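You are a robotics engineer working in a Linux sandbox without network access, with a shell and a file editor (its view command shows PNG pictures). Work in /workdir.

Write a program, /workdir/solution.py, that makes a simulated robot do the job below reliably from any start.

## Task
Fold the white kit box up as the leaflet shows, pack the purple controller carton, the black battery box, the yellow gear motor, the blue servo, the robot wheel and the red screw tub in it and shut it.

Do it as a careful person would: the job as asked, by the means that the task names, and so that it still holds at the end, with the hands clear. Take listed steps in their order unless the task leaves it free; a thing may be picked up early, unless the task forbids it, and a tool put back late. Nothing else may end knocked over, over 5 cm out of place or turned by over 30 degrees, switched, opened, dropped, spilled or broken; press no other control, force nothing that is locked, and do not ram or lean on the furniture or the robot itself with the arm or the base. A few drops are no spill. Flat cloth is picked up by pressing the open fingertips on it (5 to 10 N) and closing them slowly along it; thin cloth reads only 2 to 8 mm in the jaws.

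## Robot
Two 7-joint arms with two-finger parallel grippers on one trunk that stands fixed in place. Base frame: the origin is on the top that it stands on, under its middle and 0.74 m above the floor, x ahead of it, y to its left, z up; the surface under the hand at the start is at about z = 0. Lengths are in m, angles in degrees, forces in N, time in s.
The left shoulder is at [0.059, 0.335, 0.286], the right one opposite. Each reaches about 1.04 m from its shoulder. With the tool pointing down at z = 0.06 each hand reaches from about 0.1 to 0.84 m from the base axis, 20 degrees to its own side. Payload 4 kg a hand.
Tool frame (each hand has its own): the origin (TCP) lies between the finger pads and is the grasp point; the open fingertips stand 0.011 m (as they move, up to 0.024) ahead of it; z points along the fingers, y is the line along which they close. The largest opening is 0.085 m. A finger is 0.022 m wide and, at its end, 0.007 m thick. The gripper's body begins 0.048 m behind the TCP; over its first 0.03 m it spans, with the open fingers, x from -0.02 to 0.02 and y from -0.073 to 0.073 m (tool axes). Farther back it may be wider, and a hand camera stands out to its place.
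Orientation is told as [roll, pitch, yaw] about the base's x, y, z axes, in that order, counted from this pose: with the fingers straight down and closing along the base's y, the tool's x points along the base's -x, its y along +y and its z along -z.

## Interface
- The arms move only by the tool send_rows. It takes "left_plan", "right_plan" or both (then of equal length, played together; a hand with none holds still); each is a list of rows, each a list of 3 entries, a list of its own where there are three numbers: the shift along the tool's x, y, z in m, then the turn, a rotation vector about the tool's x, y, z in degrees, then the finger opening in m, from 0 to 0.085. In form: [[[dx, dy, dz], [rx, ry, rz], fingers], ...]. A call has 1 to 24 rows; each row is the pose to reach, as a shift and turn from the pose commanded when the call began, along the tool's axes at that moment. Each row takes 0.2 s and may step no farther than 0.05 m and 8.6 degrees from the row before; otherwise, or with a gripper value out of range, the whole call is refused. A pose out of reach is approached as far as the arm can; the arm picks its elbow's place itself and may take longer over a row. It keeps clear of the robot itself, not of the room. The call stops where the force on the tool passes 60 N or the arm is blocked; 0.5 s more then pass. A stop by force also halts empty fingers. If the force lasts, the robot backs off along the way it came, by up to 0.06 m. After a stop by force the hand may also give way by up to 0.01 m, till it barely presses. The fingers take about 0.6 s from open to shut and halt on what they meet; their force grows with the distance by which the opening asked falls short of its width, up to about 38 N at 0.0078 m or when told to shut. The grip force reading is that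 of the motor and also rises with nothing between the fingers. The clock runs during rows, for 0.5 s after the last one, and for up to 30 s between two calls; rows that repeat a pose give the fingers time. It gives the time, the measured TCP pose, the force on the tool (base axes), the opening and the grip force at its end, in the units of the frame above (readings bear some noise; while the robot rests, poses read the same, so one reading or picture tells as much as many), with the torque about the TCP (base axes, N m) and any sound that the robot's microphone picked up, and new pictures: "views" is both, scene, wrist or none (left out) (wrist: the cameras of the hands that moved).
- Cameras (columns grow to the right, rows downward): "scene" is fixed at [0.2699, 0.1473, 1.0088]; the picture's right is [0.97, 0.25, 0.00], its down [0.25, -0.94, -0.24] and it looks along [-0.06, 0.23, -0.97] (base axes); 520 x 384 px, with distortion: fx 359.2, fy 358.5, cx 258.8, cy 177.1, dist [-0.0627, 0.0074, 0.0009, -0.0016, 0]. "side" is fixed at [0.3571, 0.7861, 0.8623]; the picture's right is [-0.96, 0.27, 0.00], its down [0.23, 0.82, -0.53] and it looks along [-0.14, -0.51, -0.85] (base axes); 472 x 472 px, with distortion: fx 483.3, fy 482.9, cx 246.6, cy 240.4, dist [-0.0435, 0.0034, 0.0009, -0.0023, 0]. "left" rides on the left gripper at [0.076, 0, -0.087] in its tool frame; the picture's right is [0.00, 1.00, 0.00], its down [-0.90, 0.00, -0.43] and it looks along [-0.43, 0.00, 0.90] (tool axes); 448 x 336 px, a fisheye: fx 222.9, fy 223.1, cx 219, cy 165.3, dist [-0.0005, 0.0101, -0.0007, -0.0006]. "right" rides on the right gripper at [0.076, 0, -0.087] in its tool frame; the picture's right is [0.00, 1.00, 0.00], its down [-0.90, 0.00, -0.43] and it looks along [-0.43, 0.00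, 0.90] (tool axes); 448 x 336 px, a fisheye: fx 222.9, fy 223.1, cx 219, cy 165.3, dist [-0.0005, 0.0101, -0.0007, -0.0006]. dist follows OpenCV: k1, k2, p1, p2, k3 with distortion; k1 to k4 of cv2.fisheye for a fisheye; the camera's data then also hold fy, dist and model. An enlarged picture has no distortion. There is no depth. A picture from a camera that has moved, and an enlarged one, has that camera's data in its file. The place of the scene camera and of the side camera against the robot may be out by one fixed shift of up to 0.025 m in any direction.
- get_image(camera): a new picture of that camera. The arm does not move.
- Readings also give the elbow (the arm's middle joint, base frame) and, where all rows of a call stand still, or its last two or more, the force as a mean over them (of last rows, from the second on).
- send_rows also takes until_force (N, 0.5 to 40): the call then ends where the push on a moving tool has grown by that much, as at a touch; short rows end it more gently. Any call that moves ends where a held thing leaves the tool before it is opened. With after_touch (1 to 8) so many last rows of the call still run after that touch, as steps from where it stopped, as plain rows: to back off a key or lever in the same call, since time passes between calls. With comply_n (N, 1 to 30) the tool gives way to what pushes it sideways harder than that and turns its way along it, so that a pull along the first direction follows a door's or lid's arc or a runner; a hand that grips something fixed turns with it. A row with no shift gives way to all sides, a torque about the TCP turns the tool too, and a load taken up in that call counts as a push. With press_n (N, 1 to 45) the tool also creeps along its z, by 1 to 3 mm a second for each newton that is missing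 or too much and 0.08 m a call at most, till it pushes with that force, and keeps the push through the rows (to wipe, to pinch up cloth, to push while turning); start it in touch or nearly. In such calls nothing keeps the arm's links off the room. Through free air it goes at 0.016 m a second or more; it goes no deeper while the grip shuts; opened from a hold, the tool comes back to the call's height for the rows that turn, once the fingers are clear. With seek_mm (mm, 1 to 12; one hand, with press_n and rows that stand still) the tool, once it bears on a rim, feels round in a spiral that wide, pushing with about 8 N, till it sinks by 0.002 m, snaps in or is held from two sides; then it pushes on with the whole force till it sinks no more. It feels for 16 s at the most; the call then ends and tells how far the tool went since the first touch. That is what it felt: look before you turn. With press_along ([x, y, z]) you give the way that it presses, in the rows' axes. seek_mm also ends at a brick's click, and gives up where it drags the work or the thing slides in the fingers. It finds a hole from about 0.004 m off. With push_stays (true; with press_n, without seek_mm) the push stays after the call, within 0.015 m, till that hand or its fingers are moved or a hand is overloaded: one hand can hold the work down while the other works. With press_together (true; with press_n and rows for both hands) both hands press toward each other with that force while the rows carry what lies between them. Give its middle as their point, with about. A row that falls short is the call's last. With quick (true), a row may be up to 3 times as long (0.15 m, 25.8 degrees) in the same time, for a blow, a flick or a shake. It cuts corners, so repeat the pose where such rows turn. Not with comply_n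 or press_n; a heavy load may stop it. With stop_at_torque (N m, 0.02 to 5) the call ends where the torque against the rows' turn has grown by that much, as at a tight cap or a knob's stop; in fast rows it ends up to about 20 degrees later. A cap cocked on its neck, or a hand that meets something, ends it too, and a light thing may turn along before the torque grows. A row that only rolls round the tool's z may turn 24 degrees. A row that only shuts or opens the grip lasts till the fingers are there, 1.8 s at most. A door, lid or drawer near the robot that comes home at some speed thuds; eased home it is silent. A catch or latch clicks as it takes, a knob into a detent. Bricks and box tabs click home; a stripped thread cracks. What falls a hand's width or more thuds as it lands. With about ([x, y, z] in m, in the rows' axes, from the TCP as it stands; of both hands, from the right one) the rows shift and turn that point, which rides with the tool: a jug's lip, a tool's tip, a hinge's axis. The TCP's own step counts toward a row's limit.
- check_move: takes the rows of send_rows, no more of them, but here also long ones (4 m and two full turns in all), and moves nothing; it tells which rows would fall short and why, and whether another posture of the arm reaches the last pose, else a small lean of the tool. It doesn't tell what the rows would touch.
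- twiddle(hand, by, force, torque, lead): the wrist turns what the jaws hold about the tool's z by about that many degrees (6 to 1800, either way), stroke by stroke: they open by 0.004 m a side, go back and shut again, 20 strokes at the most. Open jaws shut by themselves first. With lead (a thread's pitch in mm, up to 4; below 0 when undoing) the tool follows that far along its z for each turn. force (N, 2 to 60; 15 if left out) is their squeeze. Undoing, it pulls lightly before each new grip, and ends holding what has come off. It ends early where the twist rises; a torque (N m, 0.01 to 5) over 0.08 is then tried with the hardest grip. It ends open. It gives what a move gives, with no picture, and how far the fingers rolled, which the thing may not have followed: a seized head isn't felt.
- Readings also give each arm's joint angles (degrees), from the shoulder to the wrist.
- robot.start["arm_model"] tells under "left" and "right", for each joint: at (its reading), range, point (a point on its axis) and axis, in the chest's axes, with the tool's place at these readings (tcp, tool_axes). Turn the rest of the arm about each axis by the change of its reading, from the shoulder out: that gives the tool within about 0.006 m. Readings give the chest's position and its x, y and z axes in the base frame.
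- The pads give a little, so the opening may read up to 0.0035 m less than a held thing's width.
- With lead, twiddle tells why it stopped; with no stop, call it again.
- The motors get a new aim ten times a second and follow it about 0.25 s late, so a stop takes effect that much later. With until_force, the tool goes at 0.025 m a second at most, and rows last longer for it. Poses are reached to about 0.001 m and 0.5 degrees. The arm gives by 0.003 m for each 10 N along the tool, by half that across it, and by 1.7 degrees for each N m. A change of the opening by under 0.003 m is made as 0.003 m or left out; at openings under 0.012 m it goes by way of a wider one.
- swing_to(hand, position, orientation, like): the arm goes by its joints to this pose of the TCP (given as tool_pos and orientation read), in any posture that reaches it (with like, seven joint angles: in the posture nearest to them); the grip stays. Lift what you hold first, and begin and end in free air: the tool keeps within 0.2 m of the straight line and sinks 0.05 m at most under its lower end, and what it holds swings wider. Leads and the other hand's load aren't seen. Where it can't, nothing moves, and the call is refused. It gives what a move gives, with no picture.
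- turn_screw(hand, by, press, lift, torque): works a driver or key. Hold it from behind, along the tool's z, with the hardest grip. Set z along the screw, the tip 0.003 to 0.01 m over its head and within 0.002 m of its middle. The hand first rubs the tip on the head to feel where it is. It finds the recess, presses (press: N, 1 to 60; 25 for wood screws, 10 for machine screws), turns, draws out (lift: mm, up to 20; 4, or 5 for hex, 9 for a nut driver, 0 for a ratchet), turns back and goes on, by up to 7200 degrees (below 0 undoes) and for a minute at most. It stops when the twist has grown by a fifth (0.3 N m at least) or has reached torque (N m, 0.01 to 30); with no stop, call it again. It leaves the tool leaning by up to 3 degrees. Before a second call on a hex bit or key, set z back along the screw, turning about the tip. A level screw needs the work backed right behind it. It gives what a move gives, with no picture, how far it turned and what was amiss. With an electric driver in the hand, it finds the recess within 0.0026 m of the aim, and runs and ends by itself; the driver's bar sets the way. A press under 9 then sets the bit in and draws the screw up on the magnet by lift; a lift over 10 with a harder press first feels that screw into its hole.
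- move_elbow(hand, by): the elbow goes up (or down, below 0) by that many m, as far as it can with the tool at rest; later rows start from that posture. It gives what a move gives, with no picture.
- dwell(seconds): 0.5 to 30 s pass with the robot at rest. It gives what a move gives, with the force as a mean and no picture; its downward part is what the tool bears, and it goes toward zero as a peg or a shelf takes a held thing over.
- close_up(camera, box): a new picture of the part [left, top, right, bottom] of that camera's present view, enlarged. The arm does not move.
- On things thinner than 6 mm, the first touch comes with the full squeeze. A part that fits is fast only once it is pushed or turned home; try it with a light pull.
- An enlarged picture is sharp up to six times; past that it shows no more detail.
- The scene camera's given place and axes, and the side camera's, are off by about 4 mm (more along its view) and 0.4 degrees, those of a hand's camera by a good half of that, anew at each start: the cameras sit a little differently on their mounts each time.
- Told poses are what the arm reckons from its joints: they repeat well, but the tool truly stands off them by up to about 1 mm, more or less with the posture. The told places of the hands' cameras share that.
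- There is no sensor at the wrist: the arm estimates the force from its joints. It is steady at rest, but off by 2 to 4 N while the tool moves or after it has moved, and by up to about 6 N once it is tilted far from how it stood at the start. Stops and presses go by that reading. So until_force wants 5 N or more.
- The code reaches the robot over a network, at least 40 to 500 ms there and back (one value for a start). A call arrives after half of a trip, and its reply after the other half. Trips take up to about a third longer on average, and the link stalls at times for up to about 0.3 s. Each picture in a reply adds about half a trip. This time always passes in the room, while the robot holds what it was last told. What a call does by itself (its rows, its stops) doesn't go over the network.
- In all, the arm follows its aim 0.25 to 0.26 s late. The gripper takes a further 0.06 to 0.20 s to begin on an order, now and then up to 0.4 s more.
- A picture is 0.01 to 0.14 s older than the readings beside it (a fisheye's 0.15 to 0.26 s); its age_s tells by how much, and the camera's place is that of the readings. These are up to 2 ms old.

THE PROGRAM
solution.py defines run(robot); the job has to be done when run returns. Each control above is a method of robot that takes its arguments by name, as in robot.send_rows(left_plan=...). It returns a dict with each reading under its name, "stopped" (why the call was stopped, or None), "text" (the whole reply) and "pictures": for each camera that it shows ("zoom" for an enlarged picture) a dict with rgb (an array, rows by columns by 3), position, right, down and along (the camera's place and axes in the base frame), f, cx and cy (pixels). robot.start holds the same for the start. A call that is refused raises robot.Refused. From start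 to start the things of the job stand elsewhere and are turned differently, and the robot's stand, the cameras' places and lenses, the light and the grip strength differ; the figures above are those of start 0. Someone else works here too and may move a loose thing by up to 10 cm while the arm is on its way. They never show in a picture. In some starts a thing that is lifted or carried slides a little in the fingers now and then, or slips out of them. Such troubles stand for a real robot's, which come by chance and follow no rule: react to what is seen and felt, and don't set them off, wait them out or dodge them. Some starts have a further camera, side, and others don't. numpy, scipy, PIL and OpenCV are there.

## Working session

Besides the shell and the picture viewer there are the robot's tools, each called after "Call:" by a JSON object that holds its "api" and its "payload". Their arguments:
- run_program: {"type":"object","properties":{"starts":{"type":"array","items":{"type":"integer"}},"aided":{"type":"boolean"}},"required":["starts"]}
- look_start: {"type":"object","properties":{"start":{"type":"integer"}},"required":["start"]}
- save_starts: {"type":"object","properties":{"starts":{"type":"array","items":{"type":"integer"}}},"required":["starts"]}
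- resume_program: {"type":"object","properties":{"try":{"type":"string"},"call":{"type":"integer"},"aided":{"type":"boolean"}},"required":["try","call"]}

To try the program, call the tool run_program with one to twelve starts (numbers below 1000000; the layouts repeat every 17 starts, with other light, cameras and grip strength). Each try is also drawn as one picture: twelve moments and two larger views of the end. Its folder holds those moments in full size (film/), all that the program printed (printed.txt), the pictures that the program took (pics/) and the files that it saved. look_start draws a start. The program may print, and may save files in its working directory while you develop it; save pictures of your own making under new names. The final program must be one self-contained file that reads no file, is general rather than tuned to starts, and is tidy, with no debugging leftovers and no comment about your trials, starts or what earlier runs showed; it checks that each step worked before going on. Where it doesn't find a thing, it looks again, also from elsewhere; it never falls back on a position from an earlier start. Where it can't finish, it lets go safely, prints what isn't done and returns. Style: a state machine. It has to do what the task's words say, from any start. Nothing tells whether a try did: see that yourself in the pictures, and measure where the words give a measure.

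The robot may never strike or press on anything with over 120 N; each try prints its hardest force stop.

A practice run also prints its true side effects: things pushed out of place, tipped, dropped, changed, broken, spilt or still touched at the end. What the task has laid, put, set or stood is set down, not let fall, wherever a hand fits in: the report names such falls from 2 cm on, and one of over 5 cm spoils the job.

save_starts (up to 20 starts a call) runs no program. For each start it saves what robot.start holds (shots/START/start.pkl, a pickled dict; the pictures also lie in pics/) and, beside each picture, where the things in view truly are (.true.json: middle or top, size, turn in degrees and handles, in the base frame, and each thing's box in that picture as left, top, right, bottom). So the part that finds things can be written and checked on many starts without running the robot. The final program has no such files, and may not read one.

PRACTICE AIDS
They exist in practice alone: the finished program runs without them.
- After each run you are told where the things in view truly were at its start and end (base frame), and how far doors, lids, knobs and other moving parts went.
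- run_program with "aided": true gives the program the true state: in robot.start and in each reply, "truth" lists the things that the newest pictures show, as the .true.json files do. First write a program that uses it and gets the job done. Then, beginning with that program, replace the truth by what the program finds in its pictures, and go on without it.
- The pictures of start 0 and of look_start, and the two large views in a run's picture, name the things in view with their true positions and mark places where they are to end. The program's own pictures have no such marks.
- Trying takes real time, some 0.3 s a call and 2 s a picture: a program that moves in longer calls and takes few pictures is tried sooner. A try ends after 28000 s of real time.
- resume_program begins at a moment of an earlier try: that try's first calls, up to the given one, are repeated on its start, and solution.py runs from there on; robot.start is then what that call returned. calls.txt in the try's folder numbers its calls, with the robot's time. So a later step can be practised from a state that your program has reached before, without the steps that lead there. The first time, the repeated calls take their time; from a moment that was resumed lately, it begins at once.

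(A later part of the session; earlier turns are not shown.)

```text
truly, at the start (base frame, m): white kit box middle [0.288, 0.365, 0.001], turned 143.0 degrees; purple controller carton middle [0.616, 0.633, 0.013], turned -127.0 degrees; white kit box inside top [0.288, 0.365, 0.002], turned 143.0 degrees; black battery box middle [0.562, 0.563, 0.013], turned -130.0 degrees; yellow gear motor middle [0.555, 0.679, 0.014], turned -126.0 degrees; blue servo middle [0.503, 0.608, 0.012], turned -129.0 degrees; robot wheel middle [0.495, 0.726, 0.013], turned -125.0 degrees; red screw tub middle [0.441, 0.656, 0.014], turned -128.0 degrees; white kit box inner wall middle [0.384, 0.492, 0.001], turned to -0.0 degrees (shut 90.0, open 0.0); white kit box wall top middle [0.367, 0.469, 0.001], turned to -0.0 degrees (shut 90.0, open 0.0); box leaflet middle [0.524, 0.168, 0.133], turned -137.0 degrees; white kit box front wall middle [0.35, 0.446, 0.001], turned to -0.0 degrees (shut 90.0, open 0.0); white kit box left front ear middle [0.451, 0.369, 0.001], turned to -0.0 degrees (shut 90.0, open 0.0); white kit box left lid wing middle [0.26, 0.133, 0.001], turned to 0.0 degrees (shut 90.0, open 0.0); goods tray middle [0.528, 0.645, 0.005], turned -128.0 degrees; white kit box left side middle [0.39, 0.288, 0.001], turned to 0.0 degrees (shut 90.0, open 0.0)
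truly, at the end (base frame, m): white kit box middle [0.258, 0.259, 0.001], turned -43.0 degrees; white kit box wall top middle [0.208, 0.207, 0.054], turned to 93.4 degrees (shut 90.0, open 0.0); white kit box lid flap middle [0.212, 0.211, 0.032], turned to 88.1 degrees (shut 90.0, open 0.0); white kit box front wall middle [0.207, 0.205, 0.028], turned to 89.5 degrees (shut 90.0, open 0.0); white kit box inner wall middle [0.21, 0.209, 0.028], turned to 85.8 degrees (shut 90.0, open 0.0); white kit box right front ear middle [0.261, 0.157, 0.027], turned to 89.6 degrees (shut 90.0, open 0.0); white kit box lid middle [0.262, 0.263, 0.054], turned to 91.8 degrees (shut 90.0, open 0.0); white kit box left lid wing middle [0.189, 0.327, 0.034], turned to 91.9 degrees (shut 90.0, open 0.0); white kit box right lid wing middle [0.33, 0.194, 0.034], turned to 91.5 degrees (shut 90.0, open 0.0); white kit box left side middle [0.184, 0.329, 0.028], turned to 89.5 degrees (shut 90.0, open 0.0); white kit box back wall middle [0.31, 0.314, 0.028], turned to 88.0 degrees (shut 90.0, open 0.0); white kit box right side middle [0.332, 0.19, 0.028], turned to 89.7 degrees (shut 90.0, open 0.0); box leaflet middle [0.524, 0.168, 0.133], turned -137.0 degrees; goods tray middle [0.528, 0.644, 0.005], turned -128.0 degrees; yellow polishing cloth middle [0.766, 0.45, 0.018], its own corners [[0.804, 0.384, 0.001], [0.874, 0.433, 0.007], [0.69, 0.494, 0.001], [0.671, 0.368, 0.001]], 29% lying open
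truly, parts that move: white kit box inner wall turns from 90 (shut) to 0 (open) degrees: -0 at the start, -0 to 125.8 on the way, 85.8 at the end; white kit box wall top turns from 90 (shut) to 0 (open) degrees: -0 at the start, -0 to 95.3 on the way, 93.4 at the end; white kit box front wall turns from 90 (shut) to 0 (open) degrees: -0 at the start, -0 to 90.5 on the way, 89.5 at the end; white kit box left front ear turns from 90 (shut) to 0 (open) degrees: -0 at the start, -45.5 to 172 on the way, 89.6 at the end; white kit box left lid wing turns from 90 (shut) to 0 (open) degrees: 0 at the start, 0 to 172 on the way, 91.9 at the end; white kit box left side turns from 90 (shut) to 0 (open) degrees: 0 at the start, 0 to 156.7 on the way, 89.5 at the end; white kit box back wall turns from 90 (shut) to 0 (open) degrees: -0 at the start, -0.5 to 90.5 on the way, 88 at the end; white kit box left back ear turns from 90 (shut) to 0 (open) degrees: 0 at the start, -45.5 to 172 on the way, 92.2 at the end
The box is folded, packed and shut.

start 212: the program ran to its end; ended at 1178 s after 555 calls; force stops 0; side effects: none; picture: runs/082_start212/film.png
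truly, at the start (base frame, m): white kit box middle [0.221, 0.224, 0.001], turned 140.0 degrees; purple controller carton middle [0.465, 0.456, 0.013], turned -147.0 degrees; white kit box inside top [0.22, 0.223, 0.002], turned 140.0 degrees; black battery box middle [0.39, 0.41, 0.013], turned -150.0 degrees; yellow gear motor middle [0.425, 0.521, 0.014], turned -146.0 degrees; blue servo middle [0.352, 0.473, 0.012], turned -149.0 degrees; robot wheel middle [0.386, 0.585, 0.013], turned -145.0 degrees; red screw tub middle [0.311, 0.539, 0.014], turned -148.0 degrees; box leaflet middle [0.375, -0.018, 0.133], turned -135.0 degrees; goods tray middle [0.388, 0.498, 0.005], turned -148.0 degrees; white kit box left side middle [0.318, 0.141, 0.001], turned to 0.0 degrees (shut 90.0, open 0.0); white kit box left back ear middle [0.253, 0.065, 0.001], turned to 0.0 degrees (shut 90.0, open 0.0); white kit box left front ear middle [0.384, 0.219, 0.001], turned to -0.0 degrees (shut 90.0, open 0.0); white kit box inner wall middle [0.323, 0.344, 0.001], turned to -0.0 degrees (shut 90.0, open 0.0); white kit box wall top middle [0.305, 0.323, 0.001], turned to -0.0 degrees (shut 90.0, open 0.0); white kit box right front ear middle [0.19, 0.383, 0.001], turned to -0.0 degrees (shut 90.0, open 0.0)
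truly, at the end (base frame, m): white kit box middle [0.166, 0.127, 0.001], turned -54.0 degrees; white kit box inside top [0.167, 0.128, 0.002], turned -54.0 degrees; white kit box wall top middle [0.108, 0.085, 0.054], turned to 87.3 degrees (shut 90.0, open 0.0); white kit box lid flap middle [0.113, 0.088, 0.033], turned to 88.1 degrees (shut 90.0, open 0.0); white kit box front wall middle [0.106, 0.083, 0.028], turned to 89.5 degrees (shut 90.0, open 0.0); white kit box inner wall middle [0.11, 0.086, 0.028], turned to 91.9 degrees (shut 90.0, open 0.0); white kit box lid middle [0.171, 0.131, 0.055], turned to 91.7 degrees (shut 90.0, open 0.0); white kit box left lid wing middle [0.111, 0.207, 0.034], turned to 91.7 degrees (shut 90.0, open 0.0); white kit box left side middle [0.107, 0.209, 0.028], turned to 89.5 degrees (shut 90.0, open 0.0); white kit box back wall middle [0.228, 0.172, 0.028], turned to 87.8 degrees (shut 90.0, open 0.0); white kit box right lid wing middle [0.225, 0.05, 0.034], turned to 91.7 degrees (shut 90.0, open 0.0); white kit box right side middle [0.226, 0.045, 0.028], turned to 90.0 degrees (shut 90.0, open 0.0); white kit box left back ear middle [0.182, 0.229, 0.027], turned to 90.0 degrees (shut 90.0, open 0.0); box leaflet middle [0.375, -0.018, 0.133], turned -135.0 degrees; goods tray middle [0.388, 0.498, 0.005], turned -148.0 degrees; yellow polishing cloth middle [0.624, 0.309, 0.018], its own corners [[0.663, 0.242, 0.001], [0.733, 0.291, 0.007], [0.549, 0.353, 0.001], [0.529, 0.226, 0.001]], 29% lying open
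truly, parts that move: white kit box left side turns from 90 (shut) to 0 (open) degrees: 0 at the start, 0 to 164.6 on the way, 89.5 at the end; white kit box left back ear turns from 90 (shut) to 0 (open) degrees: 0 at the start, -80.7 to 172 on the way, 90 at the end; white kit box left front ear turns from 90 (shut) to 0 (open) degrees: -0 at the start, -74.3 to 172 on the way, 89.6 at the end; white kit box inner wall turns from 90 (shut) to 0 (open) degrees: -0 at the start, -0 to 126.3 on the way, 91.9 at the end; white kit box wall top turns from 90 (shut) to 0 (open) degrees: -0 at the start, -0 to 90.2 on the way, 87.3 at the end; white kit box right front ear turns from 90 (shut) to 0 (open) degrees: -0 at the start, -73.9 to 172.1 on the way, 89.6 at the end; white kit box front wall turns from 90 (shut) to 0 (open) degrees: -0 at the start, -0 to 90.5 on the way, 89.5 at the end; white kit box left lid wing turns from 90 (shut) to 0 (open) degrees: 0 at the start, 0 to 172 on the way, 91.7 at the end
The box is folded, packed and shut.

start 213: the program ran to its end; ended at 1341 s after 555 calls; force stops 0; side effects: none; picture: runs/082_start213/film.png
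truly, at the start (base frame, m): white kit box middle [0.204, 0.225, 0.001], turned 144.0 degrees; purple controller carton middle [0.475, 0.446, 0.013], turned -140.0 degrees; white kit box inside top [0.203, 0.224, 0.002], turned 144.0 degrees; black battery box middle [0.407, 0.39, 0.013], turned -143.0 degrees; yellow gear motor middle [0.427, 0.504, 0.014], turned -139.0 degrees; blue servo middle [0.36, 0.447, 0.012], turned -142.0 degrees; robot wheel middle [0.379, 0.563, 0.013], turned -138.0 degrees; red screw tub middle [0.31, 0.507, 0.014], turned -141.0 degrees; box leaflet middle [0.382, 0.031, 0.133], turned -125.0 degrees; goods tray middle [0.393, 0.477, 0.005], turned -141.0 degrees; white kit box left side middle [0.307, 0.149, 0.001], turned to 0.0 degrees (shut 90.0, open 0.0); white kit box left back ear middle [0.247, 0.069, 0.001], turned to 0.0 degrees (shut 90.0, open 0.0); white kit box left front ear middle [0.367, 0.231, 0.001], turned to -0.0 degrees (shut 90.0, open 0.0); white kit box left lid wing middle [0.179, -0.008, 0.001], turned to 0.0 degrees (shut 90.0, open 0.0); white kit box inner wall middle [0.298, 0.353, 0.001], turned to -0.0 degrees (shut 90.0, open 0.0); yellow polishing cloth middle [0.624, 0.309, 0.018], its own corners [[0.663, 0.242, 0.001], [0.733, 0.291, 0.007], [0.549, 0.353, 0.001], [0.529, 0.226, 0.001]], 29% lying open
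truly, at the end (base frame, m): white kit box wall top middle [0.119, 0.15, 0.054], turned to 86.9 degrees (shut 90.0, open 0.0); white kit box front wall middle [0.122, 0.15, 0.028], turned to 89.5 degrees (shut 90.0, open 0.0); white kit box lid flap middle [0.113, 0.151, 0.03], turned to 88.1 degrees (shut 90.0, open 0.0); white kit box inner wall middle [0.116, 0.151, 0.028], turned to 92.4 degrees (shut 90.0, open 0.0); white kit box lid middle [0.042, 0.158, 0.053], turned to 91.9 degrees (shut 90.0, open 0.0); white kit box right lid wing middle [0.056, 0.254, 0.033], turned to 92.8 degrees (shut 90.0, open 0.0); white kit box back wall middle [-0.028, 0.166, 0.028], turned to 88.7 degrees (shut 90.0, open 0.0); white kit box right side middle [0.058, 0.259, 0.028], turned to 89.3 degrees (shut 90.0, open 0.0); white kit box left side middle [0.037, 0.057, 0.028], turned to 89.9 degrees (shut 90.0, open 0.0); box leaflet middle [0.386, 0.026, 0.133], turned -126.0 degrees; goods tray middle [0.393, 0.476, 0.005], turned -141.0 degrees
truly, parts that move: white kit box left side turns from 90 (shut) to 0 (open) degrees: 0 at the start, 0 to 164.6 on the way, 89.9 at the end; white kit box left back ear turns from 90 (shut) to 0 (open) degrees: 0 at the start, -80.9 to 172 on the way, 89.6 at the end; white kit box left front ear turns from 90 (shut) to 0 (open) degrees: -0 at the start, -74.4 to 172 on the way, 89.6 at the end; white kit box left lid wing turns from 90 (shut) to 0 (open) degrees: 0 at the start, 0 to 172 on the way, 92.9 at the end; white kit box inner wall turns from 90 (shut) to 0 (open) degrees: -0 at the start, -0 to 126.5 on the way, 92.4 at the end; white kit box front wall turns from 90 (shut) to 0 (open) degrees: -0 at the start, -0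 to 90.5 on the way, 89.5 at the end; white kit box wall top turns from 90 (shut) to 0 (open) degrees: -0 at the start, -0 to 90.2 on the way, 86.9 at the end; white kit box back wall turns from 90 (shut) to 0 (open) degrees: -0 at the start, -0.6 to 90.5 on the way, 88.7 at the end
The box is folded, packed and shut.

start 214: the program ran to its end; ended at 1082 s after 468 calls; force stops 0; side effects: none; picture: runs/082_start214/film.png
truly, at the start (base frame, m): white kit box middle [0.141, 0.177, 0.001], turned -12.0 degrees; purple controller carton middle [0.115, -0.169, 0.013], turned 89.0 degrees; white kit box inside top [0.141, 0.178, 0.002], turned -12.0 degrees; black battery box middle [0.118, -0.081, 0.013], turned 86.0 degrees; yellow gear motor middle [0.191, -0.172, 0.014], turned 90.0 degrees; blue servo middle [0.192, -0.084, 0.012], turned 87.0 degrees; robot wheel middle [0.267, -0.175, 0.013], turned 91.0 degrees; red screw tub middle [0.27, -0.087, 0.014], turned 88.0 degrees; white kit box right front ear middle [0.244, 0.051, 0.001], turned to -0.0 degrees (shut 90.0, open 0.0); white kit box right side middle [0.265, 0.15, 0.001], turned to 0.0 degrees (shut 90.0, open 0.0); goods tray middle [0.193, -0.128, 0.005], turned 88.0 degrees
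truly, at the end (base frame, m): white kit box middle [0.249, 0.262, 0.001], turned 11.0 degrees; purple controller carton middle [0.301, 0.246, 0.011], turned -78.0 degrees; white kit box inside top [0.248, 0.263, 0.002], turned 11.0 degrees; black battery box middle [0.117, -0.082, 0.013], turned 88.0 degrees; yellow gear motor middle [0.255, 0.25, 0.012], turned 103.0 degrees; blue servo middle [0.291, 0.306, 0.01], turned 101.0 degrees; robot wheel middle [0.209, 0.224, 0.011], turned -2.0 degrees; red screw tub middle [0.238, 0.3, 0.012], turned 126.0 degrees; goods tray middle [0.193, -0.128, 0.005], turned 88.0 degrees; yellow polishing cloth middle [-0.123, -0.16, 0.018], its own corners [[-0.197, -0.14, 0.001], [-0.212, -0.224, 0.007], [-0.039, -0.137, 0.001], [-0.114, -0.034, 0.001]], 29% lying open; white kit box lid flap middle [0.2, 0.504, 0.114], turned to 60.3 degrees (shut 90.0, open 0.0); white kit box wall top middle [0.263, 0.191, 0.054], turned to 93.3 degrees (shut 90.0, open 0.0); white kit box front wall middle [0.263, 0.188, 0.028], turned to 89.5 degrees (shut 90.0, open 0.0); white kit box inner wall middle [0.262, 0.193, 0.028], turned to 85.9 degrees (shut 90.0, open 0.0); white kit box left side middle [0.149, 0.242, 0.028], turned to 89.5 degrees (shut 90.0, open 0.0); white kit box left lid wing middle [0.119, 0.417, 0.077], turned to 92.9 degrees (shut 90.0, open 0.0)
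truly, parts that move: white kit box right front ear turns from 90 (shut) to 0 (open) degrees: -0 at the start, -73.9 to 172 on the way, 89.6 at the end; white kit box right side turns from 90 (shut) to 0 (open) degrees: 0 at the start, 0 to 164.4 on the way, 89.8 at the end; white kit box right back ear turns from 90 (shut) to 0 (open) degrees: 0 at the start, -80 to 172 on the way, 94.2 at the end; white kit box front wall turns from 90 (shut) to 0 (open) degrees: -0 at the start, -0 to 90.4 on the way, 89.5 at the end; white kit box back wall turns from 90 (shut) to 0 (open) degrees: -0 at the start, -0.2 to 23.5 on the way, 23.3 at the end; white kit box wall top turns from 90 (shut) to 0 (open) degrees: -0 at the start, -0 to 93.4 on the way, 93.3 at the end; white kit box right lid wing turns from 90 (shut) to 0 (open) degrees: 0 at the start, 0 to 172 on the way, 93.3 at the end; white kit box inner wall turns from 90 (shut) to 0 (open) degrees: -0 at the start, -0 to 105.5 on the way, 85.9 at the end
black battery box: no free way for the arms
black battery box: no free way for the arms
black battery box: no free way for the arms
black battery box: no free way for the arms
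black battery box: no free way for the arms
black battery box: no free way for the arms
black battery box: no free way for the arms
black battery box: no free way for the arms
black battery box: no free way for the arms
black battery box: no free way for the arms
black battery box: no free way for the arms
black battery box: no free way for the arms
black battery box: no free way for the arms
black battery box: no free way for the arms
Not done: black battery box, lid

start 215: the program ran to its end; ended at 1160 s after 513 calls; force stops 0; side effects: none; picture: runs/082_start215/film.png
truly, at the start (base frame, m): white kit box middle [0.219, 0.214, 0.001], turned 124.0 degrees; purple controller carton middle [0.482, 0.481, 0.013], turned -143.0 degrees; white kit box inside top [0.218, 0.213, 0.002], turned 124.0 degrees; black battery box middle [0.411, 0.43, 0.013], turned -146.0 degrees; yellow gear motor middle [0.438, 0.543, 0.014], turned -142.0 degrees; blue servo middle [0.367, 0.49, 0.012], turned -145.0 degrees; robot wheel middle [0.393, 0.605, 0.013], turned -141.0 degrees; red screw tub middle [0.322, 0.553, 0.014], turned -144.0 degrees; box leaflet middle [0.381, -0.032, 0.133], turned -130.0 degrees; goods tray middle [0.402, 0.517, 0.005], turned -144.0 degrees; white kit box left side middle [0.291, 0.108, 0.001], turned to 0.0 degrees (shut 90.0, open 0.0); white kit box left front ear middle [0.374, 0.166, 0.001], turned to -0.0 degrees (shut 90.0, open 0.0); white kit box left back ear middle [0.208, 0.052, 0.001], turned to 0.0 degrees (shut 90.0, open 0.0); yellow polishing cloth middle [0.624, 0.309, 0.018], its own corners [[0.663, 0.242, 0.001], [0.733, 0.291, 0.007], [0.549, 0.353, 0.001], [0.529, 0.226, 0.001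]], 29% lying open; white kit box front wall middle [0.302, 0.271, 0.001], turned to -0.0 degrees (shut 90.0, open 0.0); white kit box wall top middle [0.326, 0.287, 0.001], turned to -0.0 degrees (shut 90.0, open 0.0)
truly, at the end (base frame, m): white kit box middle [0.199, 0.14, 0.001], turned -16.0 degrees; white kit box wall top middle [0.178, 0.07, 0.054], turned to 91.4 degrees (shut 90.0, open 0.0); white kit box front wall middle [0.178, 0.068, 0.028], turned to 89.5 degrees (shut 90.0, open 0.0); white kit box lid flap middle [0.18, 0.076, 0.031], turned to 87.8 degrees (shut 90.0, open 0.0); white kit box inner wall middle [0.179, 0.073, 0.028], turned to 87.9 degrees (shut 90.0, open 0.0); white kit box right front ear middle [0.247, 0.05, 0.027], turned to 89.6 degrees (shut 90.0, open 0.0); white kit box left front ear middle [0.109, 0.091, 0.028], turned to 89.6 degrees (shut 90.0, open 0.0); white kit box lid middle [0.2, 0.145, 0.054], turned to 92.1 degrees (shut 90.0, open 0.0); white kit box right lid wing middle [0.292, 0.114, 0.033], turned to 92.3 degrees (shut 90.0, open 0.0); white kit box right side middle [0.296, 0.111, 0.028], turned to 89.7 degrees (shut 90.0, open 0.0); white kit box back wall middle [0.22, 0.212, 0.028], turned to 88.1 degrees (shut 90.0, open 0.0); white kit box left lid wing middle [0.107, 0.169, 0.033], turned to 92.3 degrees (shut 90.0, open 0.0); box leaflet middle [0.381, -0.032, 0.133], turned -130.0 degrees; white kit box left side middle [0.102, 0.169, 0.028], turned to 89.3 degrees (shut 90.0, open 0.0); goods tray middle [0.402, 0.517, 0.005], turned -144.0 degrees; yellow polishing cloth middle [0.624, 0.309, 0.018], its own corners [[0.663, 0.242, 0.001], [0.733, 0.291, 0.007], [0.549, 0.353, 0.001], [0.529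, 0.226, 0.001]], 29% lying open
truly, parts that move: white kit box left side turns from 90 (shut) to 0 (open) degrees: 0 at the start, 0 to 164.8 on the way, 89.3 at the end; white kit box left front ear turns from 90 (shut) to 0 (open) degrees: -0 at the start, -74.9 to 172 on the way, 89.6 at the end; white kit box left back ear turns from 90 (shut) to 0 (open) degrees: 0 at the start, -81.7 to 172 on the way, 91.9 at the end; white kit box front wall turns from 90 (shut) to 0 (open) degrees: -0 at the start, -0 to 90.5 on the way, 89.5 at the end; white kit box wall top turns from 90 (shut) to 0 (open) degrees: -0 at the start, -0.1 to 92.9 on the way, 91.4 at the end; white kit box inner wall turns from 90 (shut) to 0 (open) degrees: -0 at the start, -0.1 to 125.5 on the way, 87.9 at the end; white kit box back wall turns from 90 (shut) to 0 (open) degrees: -0 at the start, -0.4 to 90.5 on the way, 88.1 at the end; white kit box lid turns from 90 (shut) to 0 (open) degrees: 0 at the start, -0.7 to 92.1 on the way, 92.1 at the end
The box is folded, packed and shut.

start 216: the program ran to its end; ended at 1692 s after 661 calls; force stops 0; side effects: none; picture: runs/082_start216/film.png
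truly, at the start (base frame, m): white kit box middle [0.108, 0.122, 0.001], turned 124.0 degrees; purple controller carton middle [0.405, 0.376, 0.013], turned -133.0 degrees; white kit box inside top [0.107, 0.121, 0.002], turned 124.0 degrees; black battery box middle [0.344, 0.313, 0.013], turned -136.0 degrees; yellow gear motor middle [0.35, 0.429, 0.014], turned -132.0 degrees; blue servo middle [0.291, 0.364, 0.012], turned -135.0 degrees; robot wheel middle [0.295, 0.482, 0.013], turned -131.0 degrees; red screw tub middle [0.234, 0.418, 0.014], turned -134.0 degrees; box leaflet middle [0.257, -0.102, 0.133], turned -146.0 degrees; white kit box left front ear middle [0.264, 0.073, 0.001], turned to -0.0 degrees (shut 90.0, open 0.0); white kit box left side middle [0.18, 0.016, 0.001], turned to 0.0 degrees (shut 90.0, open 0.0); goods tray middle [0.32, 0.397, 0.005], turned -134.0 degrees; white kit box inner wall middle [0.24, 0.211, 0.001], turned to -0.0 degrees (shut 90.0, open 0.0); white kit box wall top middle [0.216, 0.195, 0.001], turned to -0.0 degrees (shut 90.0, open 0.0); white kit box front wall middle [0.192, 0.179, 0.001], turned to -0.0 degrees (shut 90.0, open 0.0); yellow polishing cloth middle [0.554, 0.238, 0.018], its own corners [[0.592, 0.172, 0.001], [0.662, 0.221, 0.007], [0.478, 0.282, 0.001], [0.459, 0.156, 0.001]], 29% lying open
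truly, at the end (base frame, m): white kit box wall top middle [0.006, 0.134, 0.054], turned to 85.5 degrees (shut 90.0, open 0.0); white kit box lid flap middle [0.001, 0.138, 0.034], turned to 89.1 degrees (shut 90.0, open 0.0); white kit box front wall middle [0.008, 0.133, 0.028], turned to 89.5 degrees (shut 90.0, open 0.0); white kit box inner wall middle [0.004, 0.136, 0.028], turned to 93.7 degrees (shut 90.0, open 0.0); white kit box lid middle [-0.059, 0.177, 0.055], turned to 90.8 degrees (shut 90.0, open 0.0); white kit box left lid wing middle [-0.108, 0.094, 0.035], turned to 93.0 degrees (shut 90.0, open 0.0); white kit box back wall middle [-0.118, 0.215, 0.028], turned to 88.3 degrees (shut 90.0, open 0.0); white kit box right side middle [0.001, 0.259, 0.028], turned to 89.7 degrees (shut 90.0, open 0.0); white kit box left side middle [-0.11, 0.09, 0.028], turned to 90.0 degrees (shut 90.0, open 0.0); box leaflet middle [0.257, -0.102, 0.133], turned -146.0 degrees; goods tray middle [0.32, 0.397, 0.005], turned -134.0 degrees
truly, parts that move: white kit box left front ear turns from 90 (shut) to 0 (open) degrees: -0 at the start, -75.3 to 172 on the way, 89.6 at the end; white kit box left side turns from 90 (shut) to 0 (open) degrees: 0 at the start, 0 to 164.9 on the way, 90 at the end; white kit box inner wall turns from 90 (shut) to 0 (open) degrees: -0 at the start, -0 to 125.7 on the way, 93.7 at the end; white kit box wall top turns from 90 (shut) to 0 (open) degrees: -0 at the start, -0.1 to 90.4 on the way, 85.5 at the end; white kit box front wall turns from 90 (shut) to 0 (open) degrees: -0 at the start, -0 to 90.5 on the way, 89.5 at the end; white kit box left back ear turns from 90 (shut) to 0 (open) degrees: 0 at the start, -82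 to 172 on the way, 98.7 at the end; white kit box back wall turns from 90 (shut) to 0 (open) degrees: -0 at the start, -0.9 to 90.6 on the way, 88.3 at the end; white kit box right back ear turns from 90 (shut) to 0 (open) degrees: 0 at the start, -76.5 to 172 on the way, 94.8 at the end
The box is folded, packed and shut.

start 217: the program ran to its end; ended at 1198 s after 571 calls; force stops 0; side effects: none; picture: runs/082_start217/film.png
truly, at the start (base frame, m): white kit box middle [0.116, 0.126, 0.001], turned 113.0 degrees; purple controller carton middle [0.416, 0.439, 0.013], turned -118.0 degrees; white kit box inside top [0.115, 0.125, 0.002], turned 113.0 degrees; black battery box middle [0.373, 0.362, 0.013], turned -121.0 degrees; yellow gear motor middle [0.35, 0.476, 0.014], turned -117.0 degrees; blue servo middle [0.308, 0.398, 0.012], turned -120.0 degrees; robot wheel middle [0.283, 0.513, 0.013], turned -116.0 degrees; red screw tub middle [0.24, 0.436, 0.014], turned -119.0 degrees; box leaflet middle [0.365, -0.054, 0.133], turned -135.0 degrees; white kit box left front ear middle [0.259, 0.048, 0.001], turned to -0.0 degrees (shut 90.0, open 0.0); white kit box inner wall middle [0.263, 0.187, 0.001], turned to -0.0 degrees (shut 90.0, open 0.0); white kit box left side middle [0.166, 0.008, 0.001], turned to 0.0 degrees (shut 90.0, open 0.0); white kit box wall top middle [0.236, 0.176, 0.001], turned to -0.0 degrees (shut 90.0, open 0.0); white kit box front wall middle [0.21, 0.165, 0.001], turned to -0.0 degrees (shut 90.0, open 0.0); goods tray middle [0.328, 0.437, 0.005], turned -119.0 degrees; yellow polishing cloth middle [0.554, 0.238, 0.018], its own corners [[0.592, 0.172, 0.001], [0.662, 0.221, 0.007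], [0.478, 0.282, 0.001], [0.459, 0.156, 0.001]], 29% lying open
truly, at the end (base frame, m): white kit box middle [-0.047, 0.174, 0.001], turned 60.0 degrees; white kit box inside top [-0.048, 0.175, 0.002], turned 60.0 degrees; white kit box wall top middle [0.016, 0.138, 0.054], turned to 92.4 degrees (shut 90.0, open 0.0); white kit box front wall middle [0.018, 0.137, 0.028], turned to 89.5 degrees (shut 90.0, open 0.0); white kit box inner wall middle [0.013, 0.139, 0.028], turned to 86.8 degrees (shut 90.0, open 0.0); white kit box lid flap middle [0.011, 0.141, 0.027], turned to 86.8 degrees (shut 90.0, open 0.0); white kit box left front ear middle [-0.021, 0.076, 0.027], turned to 89.6 degrees (shut 90.0, open 0.0); white kit box lid middle [-0.051, 0.177, 0.052], turned to 93.2 degrees (shut 90.0, open 0.0); white kit box left lid wing middle [-0.097, 0.092, 0.031], turned to 91.8 degrees (shut 90.0, open 0.0); white kit box right lid wing middle [0.0, 0.259, 0.031], turned to 91.8 degrees (shut 90.0, open 0.0); white kit box back wall middle [-0.112, 0.212, 0.028], turned to 88.4 degrees (shut 90.0, open 0.0); white kit box left side middle [-0.098, 0.087, 0.028], turned to 89.6 degrees (shut 90.0, open 0.0); white kit box right side middle [0.004, 0.262, 0.028], turned to 89.5 degrees (shut 90.0, open 0.0); white kit box left back ear middle [-0.144, 0.147, 0.027], turned to 93.7 degrees (shut 90.0, open 0.0); box leaflet middle [0.365, -0.054, 0.133], turned -135.0 degrees
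truly, parts that move: white kit box left front ear turns from 90 (shut) to 0 (open) degrees: -0 at the start, -76.1 to 172 on the way, 89.6 at the end; white kit box inner wall turns from 90 (shut) to 0 (open) degrees: -0 at the start, -0 to 125.3 on the way, 86.8 at the end; white kit box left side turns from 90 (shut) to 0 (open) degrees: 0 at the start, 0 to 165.2 on the way, 89.6 at the end; white kit box wall top turns from 90 (shut) to 0 (open) degrees: -0 at the start, -0 to 95.8 on the way, 92.4 at the end; white kit box front wall turns from 90 (shut) to 0 (open) degrees: -0 at the start, -0.1 to 90.5 on the way, 89.5 at the end; white kit box left back ear turns from 90 (shut) to 0 (open) degrees: 0 at the start, -82 to 172 on the way, 93.7 at the end; white kit box back wall turns from 90 (shut) to 0 (open) degrees: -0 at the start, -0.2 to 90.5 on the way, 88.4 at the end; white kit box lid turns from 90 (shut) to 0 (open) degrees: 0 at the start, -0.1 to 93.2 on the way, 93.2 at the end
The box is folded, packed and shut.

start 218: the program ran to its end; ended at 1054 s after 533 calls; force stops 0; side effects: none; picture: runs/082_start218/film.png
truly, at the start (base frame, m): white kit box middle [0.274, 0.33, 0.001], turned 124.0 degrees; purple controller carton middle [0.538, 0.54, 0.013], turned -149.0 degrees; white kit box inside top [0.273, 0.33, 0.002], turned 124.0 degrees; black battery box middle [0.462, 0.496, 0.013], turned -152.0 degrees; yellow gear motor middle [0.501, 0.606, 0.014], turned -148.0 degrees; blue servo middle [0.425, 0.56, 0.012], turned -151.0 degrees; robot wheel middle [0.463, 0.672, 0.013], turned -147.0 degrees; red screw tub middle [0.386, 0.628, 0.014], turned -150.0 degrees; box leaflet middle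 [0.43, 0.055, 0.133], turned -137.0 degrees; white kit box left back ear middle [0.262, 0.169, 0.001], turned to 0.0 degrees (shut 90.0, open 0.0); white kit box left side middle [0.345, 0.225, 0.001], turned to 0.0 degrees (shut 90.0, open 0.0); white kit box left lid wing middle [0.173, 0.119, 0.001], turned to 0.0 degrees (shut 90.0, open 0.0); white kit box left front ear middle [0.429, 0.282, 0.001], turned to -0.0 degrees (shut 90.0, open 0.0); white kit box right front ear middle [0.287, 0.493, 0.001], turned to -0.0 degrees (shut 90.0, open 0.0); white kit box back wall middle [0.19, 0.274, 0.001], turned to -0.0 degrees (shut 90.0, open 0.0); goods tray middle [0.462, 0.584, 0.005], turned -150.0 degrees
truly, at the end (base frame, m): white kit box middle [0.252, 0.228, 0.001], turned -2.0 degrees; white kit box wall top middle [0.25, 0.156, 0.054], turned to 92.3 degrees (shut 90.0, open 0.0); white kit box front wall middle [0.25, 0.154, 0.028], turned to 89.5 degrees (shut 90.0, open 0.0); white kit box lid flap middle [0.25, 0.162, 0.031], turned to 88.0 degrees (shut 90.0, open 0.0); white kit box inner wall middle [0.25, 0.159, 0.028], turned to 86.9 degrees (shut 90.0, open 0.0); white kit box right front ear middle [0.321, 0.153, 0.027], turned to 89.6 degrees (shut 90.0, open 0.0); white kit box lid middle [0.253, 0.234, 0.054], turned to 91.9 degrees (shut 90.0, open 0.0); box leaflet middle [0.43, 0.055, 0.133], turned -137.0 degrees; white kit box right lid wing middle [0.349, 0.227, 0.033], turned to 91.8 degrees (shut 90.0, open 0.0); white kit box left side middle [0.151, 0.232, 0.028], turned to 89.4 degrees (shut 90.0, open 0.0); white kit box right side middle [0.353, 0.225, 0.028], turned to 89.8 degrees (shut 90.0, open 0.0); white kit box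 back wall middle [0.255, 0.304, 0.028], turned to 88.1 degrees (shut 90.0, open 0.0); goods tray middle [0.463, 0.581, 0.005], turned -151.0 degrees
truly, parts that move: white kit box left back ear turns from 90 (shut) to 0 (open) degrees: 0 at the start, -78.8 to 172.1 on the way, 93.5 at the end; white kit box left side turns from 90 (shut) to 0 (open) degrees: 0 at the start, 0 to 164.1 on the way, 89.4 at the end; white kit box left lid wing turns from 90 (shut) to 0 (open) degrees: 0 at the start, 0 to 172 on the way, 91.7 at the end; white kit box left front ear turns from 90 (shut) to 0 (open) degrees: -0 at the start, -73.3 to 172 on the way, 89.6 at the end; white kit box right front ear turns from 90 (shut) to 0 (open) degrees: -0 at the start, -75.6 to 172 on the way, 89.6 at the end; white kit box back wall turns from 90 (shut) to 0 (open) degrees: -0 at the start, -0.6 to 90.6 on the way, 88.1 at the end; white kit box inner wall turns from 90 (shut) to 0 (open) degrees: -0 at the start, -0 to 106.9 on the way, 86.9 at the end; white kit box wall top turns from 90 (shut) to 0 (open) degrees: -0 at the start, -0 to 92.5 on the way, 92.3 at the end
The box is folded, packed and shut.

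start 219: the program ran to its end; ended at 889 s after 443 calls; force stops 0; side effects: none; picture: runs/082_start219/film.png
truly, at the start (base frame, m): white kit box middle [0.321, 0.37, 0.001], turned 144.0 degrees; purple controller carton middle [0.617, 0.6, 0.013], turned -147.0 degrees; white kit box inside top [0.32, 0.369, 0.002], turned 144.0 degrees; black battery box middle [0.542, 0.554, 0.013], turned -150.0 degrees; yellow gear motor middle [0.577, 0.665, 0.014], turned -146.0 degrees; blue servo middle [0.503, 0.617, 0.012], turned -149.0 degrees; robot wheel middle [0.536, 0.729, 0.013], turned -145.0 degrees; red screw tub middle [0.462, 0.683, 0.014], turned -148.0 degrees; box leaflet middle [0.44, 0.11, 0.133], turned -129.0 degrees; goods tray middle [0.539, 0.642, 0.005], turned -148.0 degrees; white kit box inner wall middle [0.414, 0.498, 0.001], turned to -0.0 degrees (shut 90.0, open 0.0); white kit box left lid wing middle [0.298, 0.137, 0.001], turned to 0.0 degrees (shut 90.0, open 0.0); white kit box wall top middle [0.398, 0.475, 0.001], turned to -0.0 degrees (shut 90.0, open 0.0); white kit box front wall middle [0.381, 0.452, 0.001], turned to -0.0 degrees (shut 90.0, open 0.0); white kit box left back ear middle [0.365, 0.214, 0.001], turned to 0.0 degrees (shut 90.0, open 0.0); white kit box right front ear middle [0.278, 0.527, 0.001], turned to -0.0 degrees (shut 90.0, open 0.0)
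truly, at the end (base frame, m): white kit box wall top middle [0.251, 0.246, 0.054], turned to 89.1 degrees (shut 90.0, open 0.0); white kit box lid flap middle [0.255, 0.251, 0.032], turned to 88.1 degrees (shut 90.0, open 0.0); white kit box front wall middle [0.249, 0.244, 0.028], turned to 89.5 degrees (shut 90.0, open 0.0); white kit box inner wall middle [0.252, 0.248, 0.028], turned to 90.1 degrees (shut 90.0, open 0.0); white kit box lid middle [0.301, 0.305, 0.054], turned to 91.7 degrees (shut 90.0, open 0.0); white kit box back wall middle [0.346, 0.359, 0.028], turned to 87.9 degrees (shut 90.0, open 0.0); white kit box left lid wing middle [0.224, 0.365, 0.034], turned to 91.8 degrees (shut 90.0, open 0.0); white kit box right side middle [0.375, 0.236, 0.028], turned to 89.6 degrees (shut 90.0, open 0.0); white kit box left side middle [0.22, 0.367, 0.028], turned to 89.3 degrees (shut 90.0, open 0.0); white kit box left back ear middle [0.287, 0.403, 0.028], turned to 91.6 degrees (shut 90.0, open 0.0); box leaflet middle [0.44, 0.11, 0.133], turned -129.0 degrees; goods tray middle [0.539, 0.642, 0.005], turned -148.0 degrees; yellow polishing cloth middle [0.766, 0.45, 0.018], its own corners [[0.804, 0.384, 0.001], [0.874, 0.433, 0.007], [0.69, 0.494, 0.001], [0.671, 0.368, 0.001]], 29% lying open
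truly, parts that move: white kit box inner wall turns from 90 (shut) to 0 (open) degrees: -0 at the start, -0 to 105.9 on the way, 90.1 at the end; white kit box left lid wing turns from 90 (shut) to 0 (open) degrees: 0 at the start, 0 to 172 on the way, 91.8 at the end; white kit box wall top turns from 90 (shut) to 0 (open) degrees: -0 at the start, -0 to 90.5 on the way, 89.1 at the end; white kit box front wall turns from 90 (shut) to 0 (open) degrees: -0 at the start, -0 to 90.5 on the way, 89.5 at the end; white kit box left back ear turns from 90 (shut) to 0 (open) degrees: 0 at the start, -71.9 to 172 on the way, 91.6 at the end; white kit box right front ear turns from 90 (shut) to 0 (open) degrees: -0 at the start, -75.7 to 172 on the way, 89.6 at the end; white kit box back wall turns from 90 (shut) to 0 (open) degrees: -0 at the start, -0.2 to 90.5 on the way, 87.9 at the end; white kit box left side turns from 90 (shut) to 0 (open) degrees: 0 at the start, 0 to 163.3 on the way, 89.3 at the end
The box is folded, packed and shut.
```

```bash
cd /workdir && ls runs | tail -15 && cat q53.py && diff -r src src_bak_081 && echo same && wc -l solution.py && awk 'length>120' solution.py | wc -l
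```

```text
081_start206
081_start207
082_start208
082_start209
082_start210
082_start211
082_start212
082_start213
082_start214
082_start215
082_start216
082_start217
082_start218
082_start219
sim
# q53.py run : for each start the latest hand picture that shows most item colours, i.e. the count before the lid
import sys,glob,cv2,numpy as np,lib,os
ims=[]
for d in sorted(glob.glob('runs/%s_*'%sys.argv[1])):
    fs=[f for f in sorted(glob.glob(d+'/pics/*.png')) if 'left' in f or 'right' in f][-14:]
    def score(f):
        h=cv2.cvtColor(cv2.imread(f),cv2.COLOR_BGR2HSV); s=(h[...,1]>110)&(h[...,2]>60); H=h[...,0]
        return min((s&(H>122)&(H<150)).sum()/3,(s&(H>100)&(H<118)).sum(),(s&((H<6)|(H>172))).sum(),(s&(H>17)&(H<34)).sum(),(s&(h[...,1]>140)&(H>7)&(H<16)).sum())
    f=[f for f in fs if score(f)>=min(40,0.5*max(map(score,fs)))][-1]; im=cv2.resize(cv2.imread(f),None,fx=.75,fy=.75,interpolation=cv2.INTER_AREA)
    ims.append(cv2.putText(im.copy(),d.split('start')[1]+' '+os.path.basename(f)[:-4],(4,16),0,0.55,(0,255,255),2))
cv2.imwrite('v/a.png',lib.grid(ims,4))

ims=[]
for d in sorted(glob.glob('runs/%s_*'%sys.argv[1])):
    im=cv2.imread(sorted(glob.glob(d+'/film/*.png'))[-1]); im=cv2.resize(im,(340,int(340*im.shape[0]/im.shape[1])),interpolation=cv2.INTER_AREA)
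    ims.append(cv2.putText(im,d.split('start')[1],(4,16),0,0.55,(0,255,255),2))
cv2.imwrite('v/b.png',lib.grid(ims,4))
same
2639 solution.py
0
```

```bash
cd /workdir && cat runs/082_start214/printed.txt | head -50; tail -40 runs/082_start214/calls.txt | cut -c1-200; ls runs/082_start214/pics | tail -20
```

```text
black battery box: no free way for the arms
black battery box: no free way for the arms
black battery box: no free way for the arms
black battery box: no free way for the arms
black battery box: no free way for the arms
black battery box: no free way for the arms
black battery box: no free way for the arms
black battery box: no free way for the arms
black battery box: no free way for the arms
black battery box: no free way for the arms
black battery box: no free way for the arms
black battery box: no free way for the arms
black battery box: no free way for the arms
black battery box: no free way for the arms
Not done: black battery box, lid
429 1044.6 s get_image
430 1045.2 s get_image
431 1046.0 s get_image
432 1047.9 s send_rows
433 1048.3 s get_image
434 1049.0 s get_image
435 1049.7 s get_image
436 1050.5 s get_image
437 1051.2 s get_image
438 1051.8 s get_image
439 1052.7 s get_image
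440 1053.3 s get_image
441 1053.9 s get_image
442 1054.8 s get_image
443 1055.5 s get_image
444 1056.1 s get_image
445 1056.9 s get_image
446 1057.6 s get_image
447 1058.2 s get_image
448 1059.0 s get_image
449 1059.7 s get_image
450 1060.3 s get_image
451 1061.1 s get_image
452 1061.8 s get_image
453 1062.4 s get_image
454 1063.2 s get_image
455 1063.8 s get_image
456 1064.5 s get_image
457 1065.5 s get_image
458 1066.1 s get_image
459 1066.7 s get_image
460 1067.5 s get_image
461 1068.2 s get_image
462 1068.8 s get_image
463 1069.6 s get_image
464 1070.3 s get_image
465 1070.9 s get_image
466 1077.5 s send_rows
467 1079.0 s send_rows
468 1082.0 s send_rows
483_scene.json
483_scene.png
484_left.json
484_left.png
485_right.json
485_right.png
486_scene.json
486_scene.png
487_left.json
487_left.png
488_right.json
488_right.png
489_scene.json
489_scene.png
490_left.json
490_left.png
491_right.json
491_right.png
492_scene.json
492_scene.png
```

```bash
cd /workdir && sed -i 's/f=\[f for f in fs if score(f)>=min(40,0.5\*max(map(score,fs)))\]\[-1\]/f=([f for f in fs if score(f)>=min(40,0.5*max(map(score,fs)))] or fs)[-1]/' q53.py && python3 q53.py 082; cat src/40_motion.py
```

```text
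# ---------------------------------------------------------------- moving the hands

MOST_ROWS, ROW_TURN = 24, 8.0
TOUCH_FORCE, JAMMING_FORCE = 12, 25


def between(a, b, share):
    twist = Rotation.from_matrix(a.axes.T @ b.axes).as_rotvec()
    axes = a.axes @ Rotation.from_rotvec(twist * share).as_matrix()
    return Pose(a.position + (b.position - a.position) * share, axes, a.width + (b.width - a.width) * share, b.pace)


def rows_needed(a, b):
    twist = np.degrees(Rotation.from_matrix(a.axes.T @ b.axes).magnitude())
    way = np.linalg.norm(b.position - a.position) + abs(b.width - a.width) / 2
    return max(1, int(np.ceil(max(way / b.pace, twist / ROW_TURN) - 1e-6)))


class Hands:
    """Both arms: what they read, what they were last told, and how they get about."""

    def __init__(self, robot, planner):
        self.robot, self.planner = robot, planner
        self.reading, self.aim, self.clicks = dict(robot.start), {}, 0
        for hand in HANDS:
            self.aim[hand] = self.pose(hand)

    def note(self, reply):
        self.reading.update(reply)
        self.clicks += str(reply.get("heard", "")).count("click")
        return reply

    def pose(self, hand):
        axes = Rotation.from_euler("xyz", self.reading[hand + "_orientation"], degrees=True).as_matrix() @ TOOL_DOWN
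        return Pose(np.array(self.reading[hand + "_tool_pos"]), axes, np.clip(self.width(hand), 0, WIDEST))

    def width(self, hand):
        return self.reading[hand + "_width"]

    def force(self, hand):
        return np.array(self.reading[hand + "_wrist_force"])

    def joints(self):
        return {hand: np.radians(self.reading[hand + "_joint angles"]) for hand in HANDS}

    def spheres(self, hand):
        return self.planner.arms[hand].spheres(self.joints()[hand][None], self.pose(hand).width)

    def settle(self, hand):
        self.aim[hand] = self.pose(hand)._replace(width=self.aim[hand].width)

    def follow(self, ways, may_stop=False, **options):
        """Take the hands through their lists of poses together; True unless the robot stopped on the way.

        A stop also ends the other hand's push, so that is taken up again where the way goes on."""
        rows, last = [], {hand: self.aim[hand] for hand in ways}
        for goals in zip(*ways.values()):
            goals = {hand: self.loaded(hand, goal) for hand, goal in zip(ways, goals)}
            count = max(rows_needed(last[hand], goal) for hand, goal in goals.items())
            rows += [{hand: between(last[hand], goal, (i + 1) / count) for hand, goal in goals.items()}
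                     for i in range(count)]
            last = goals
        while rows:
            batch = rows[:MOST_ROWS]
            plans = {hand + "_plan": [self.row(self.aim[hand], row[hand]) for row in batch] for hand in ways}
            reply = self.note(self.robot.send_rows(**plans, **options))
            self.aim.update(batch[-1])
            stop, short = reply["stopped"] or "", any("out of reach" in key for key in reply)
            if not stop and not short:
                rows = rows[MOST_ROWS:]
                continue
            idle = {hand: [self.aim[hand]] for hand in HANDS if hand not in ways}
            for hand in HANDS if stop else ways:
                self.settle(hand)
            if may_stop and not short:
                return False
            if "left the tool" not in stop:
                raise Trouble(stop or "a pose is out of reach")
            self.follow(idle)
            rest = rows[int(re.search(r"row (\d+)", stop).group(1)):] or rows[-1:]
            return self.follow({hand: [row[hand] for row in rest] for hand in ways}, **options)
        return True

    @staticmethod
    def row(origin, pose):
        shift = origin.axes.T @ (pose.position - origin.position)
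        twist = Rotation.from_matrix(origin.axes.T @ pose.axes).as_rotvec(degrees=True)
        return [shift.round(5).tolist(), twist.round(3).tolist(), float(np.clip(pose.width, 0, WIDEST))]

    def shift(self, hand, by, pace=FAST, **options):
        aim = self.aim[hand]
        return self.follow({hand: [aim._replace(position=aim.position + by, pace=pace)]}, **options)

    def set_jaws(self, hand, width):
        if abs(width - self.aim[hand].width) > 0.002:
            self.follow({hand: [self.aim[hand]._replace(width=width, pace=FAST)]})

    def feel_down(self, hand, pose):
        """Go down to a pose unless something is in the way; gives the height that was left."""
        self.follow({hand: [pose]}, may_stop=True, until_force=TOUCH_FORCE)
        return self.aim[hand].position[2] - pose.position[2]

    def loaded(self, hand, pose):
        """The aim at which the hand bears straight down at a pose with its load."""
        if not pose.load:
            return pose
        give = self.planner.arms[hand].give(self.joints()[hand])
        return pose._replace(position=pose.position - pose.load * give @ Z, load=0.0)

    def swing(self, hand, joints, splits=2):
        """Swing to a posture; where the arm finds no way, take it in halves and at last by rows."""
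        position, axes = (a[0] for a in self.planner.arms[hand].forward(joints[None])[:2])
        angles = Rotation.from_matrix(axes @ TOOL_DOWN).as_euler("xyz", degrees=True)
        try:
            reply = self.note(self.robot.swing_to(hand=hand, position=position.tolist(), orientation=angles.tolist(),
                                                  like=np.degrees(joints).round(2).tolist()))
        except self.robot.Refused:
            if not splits:
                self.follow({hand: [Pose(position, axes, self.aim[hand].width, 0.025)]})
                return
            self.swing(hand, (self.joints()[hand] + joints) / 2, splits - 1)
            self.swing(hand, joints, splits - 1)
            return
        self.settle(hand)
        if reply["stopped"]:
            raise Trouble(reply["stopped"])

    def orders(self, goals, obstacles, keep_off):
        """Lists of (hand, posture) that end in the goals, with an idle arm clear of the work; the plainest first."""
        now, idle = self.joints(), [hand for hand in HANDS if hand not in goals]
        in_the_way = {hand for hand in idle if gap_between(self.spheres(hand), keep_off[OTHER[hand]], ARM_RADII) < 0.03}
        rests = {hand: self.planner.rests(hand, now, obstacles, np.r_[self.spheres(OTHER[hand]), keep_off[OTHER[hand]]])
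                 for hand in HANDS}
        beginnings = [[]] + [[(hand, rests[hand][i])] for i in range(3) for hand in HANDS if i < len(rests[hand])]
        if all(rests.values()):
            beginnings += [[(hand, rests[hand][-1]) for hand in order] for order in (HANDS, HANDS[::-1])]
        return [first + [(hand, goals[hand]) for hand in order]
                for first in beginnings for order in itertools.permutations(goals)
                if in_the_way <= set(dict(first)) and not (first and first[-1][0] == order[0] and len(goals) > 1)]

    def itinerary(self, orders, widths, obstacles):
        """The swings, one arm at a time, for the first order that has free ways."""
        for rounds, order in itertools.product((0, 40, 400), orders):
            joints, swings = self.joints(), []
            for hand, goal in order:
                other = self.planner.arms[OTHER[hand]].spheres(joints[OTHER[hand]][None], widths[OTHER[hand]])
                postures = Router(self.planner, hand, joints[hand], goal, widths[hand], obstacles, other).route(rounds)
                if postures is None:
                    break
                joints[hand] = goal
                swings.append((hand, postures))
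            else:
                return swings
        raise Trouble("no free way for the arms")

    def bring(self, choices, frame, obstacles):
        """Take the hands to where their strokes begin."""
        starts = {choice.hand: choice.stroke.placed(frame).poses()[0] for choice in choices}
        goals = {c.hand: self.planner.arms[c.hand].refine(c.joints[0], *starts[c.hand][:2]) for c in choices}
        widths = {hand: max(self.pose(hand).width, starts.get(hand, self.aim[hand]).width) for hand in HANDS}
        keep_off = {**{hand: self.spheres(hand) for hand in HANDS}, **{c.hand: c.spheres for c in choices}}
        try:
            for hand, postures in self.itinerary(self.orders(goals, obstacles, keep_off), widths, obstacles):
                for joints in postures:
                    if np.abs(joints - self.joints()[hand]).max() > 0.03:
                        self.swing(hand, joints)
            self.follow({hand: [pose._replace(pace=FAST)] for hand, pose in starts.items()})
        except Trouble:
            for hand, goal in goals.items():
                self.planner.shunned[hand].append(goal)
            raise
```

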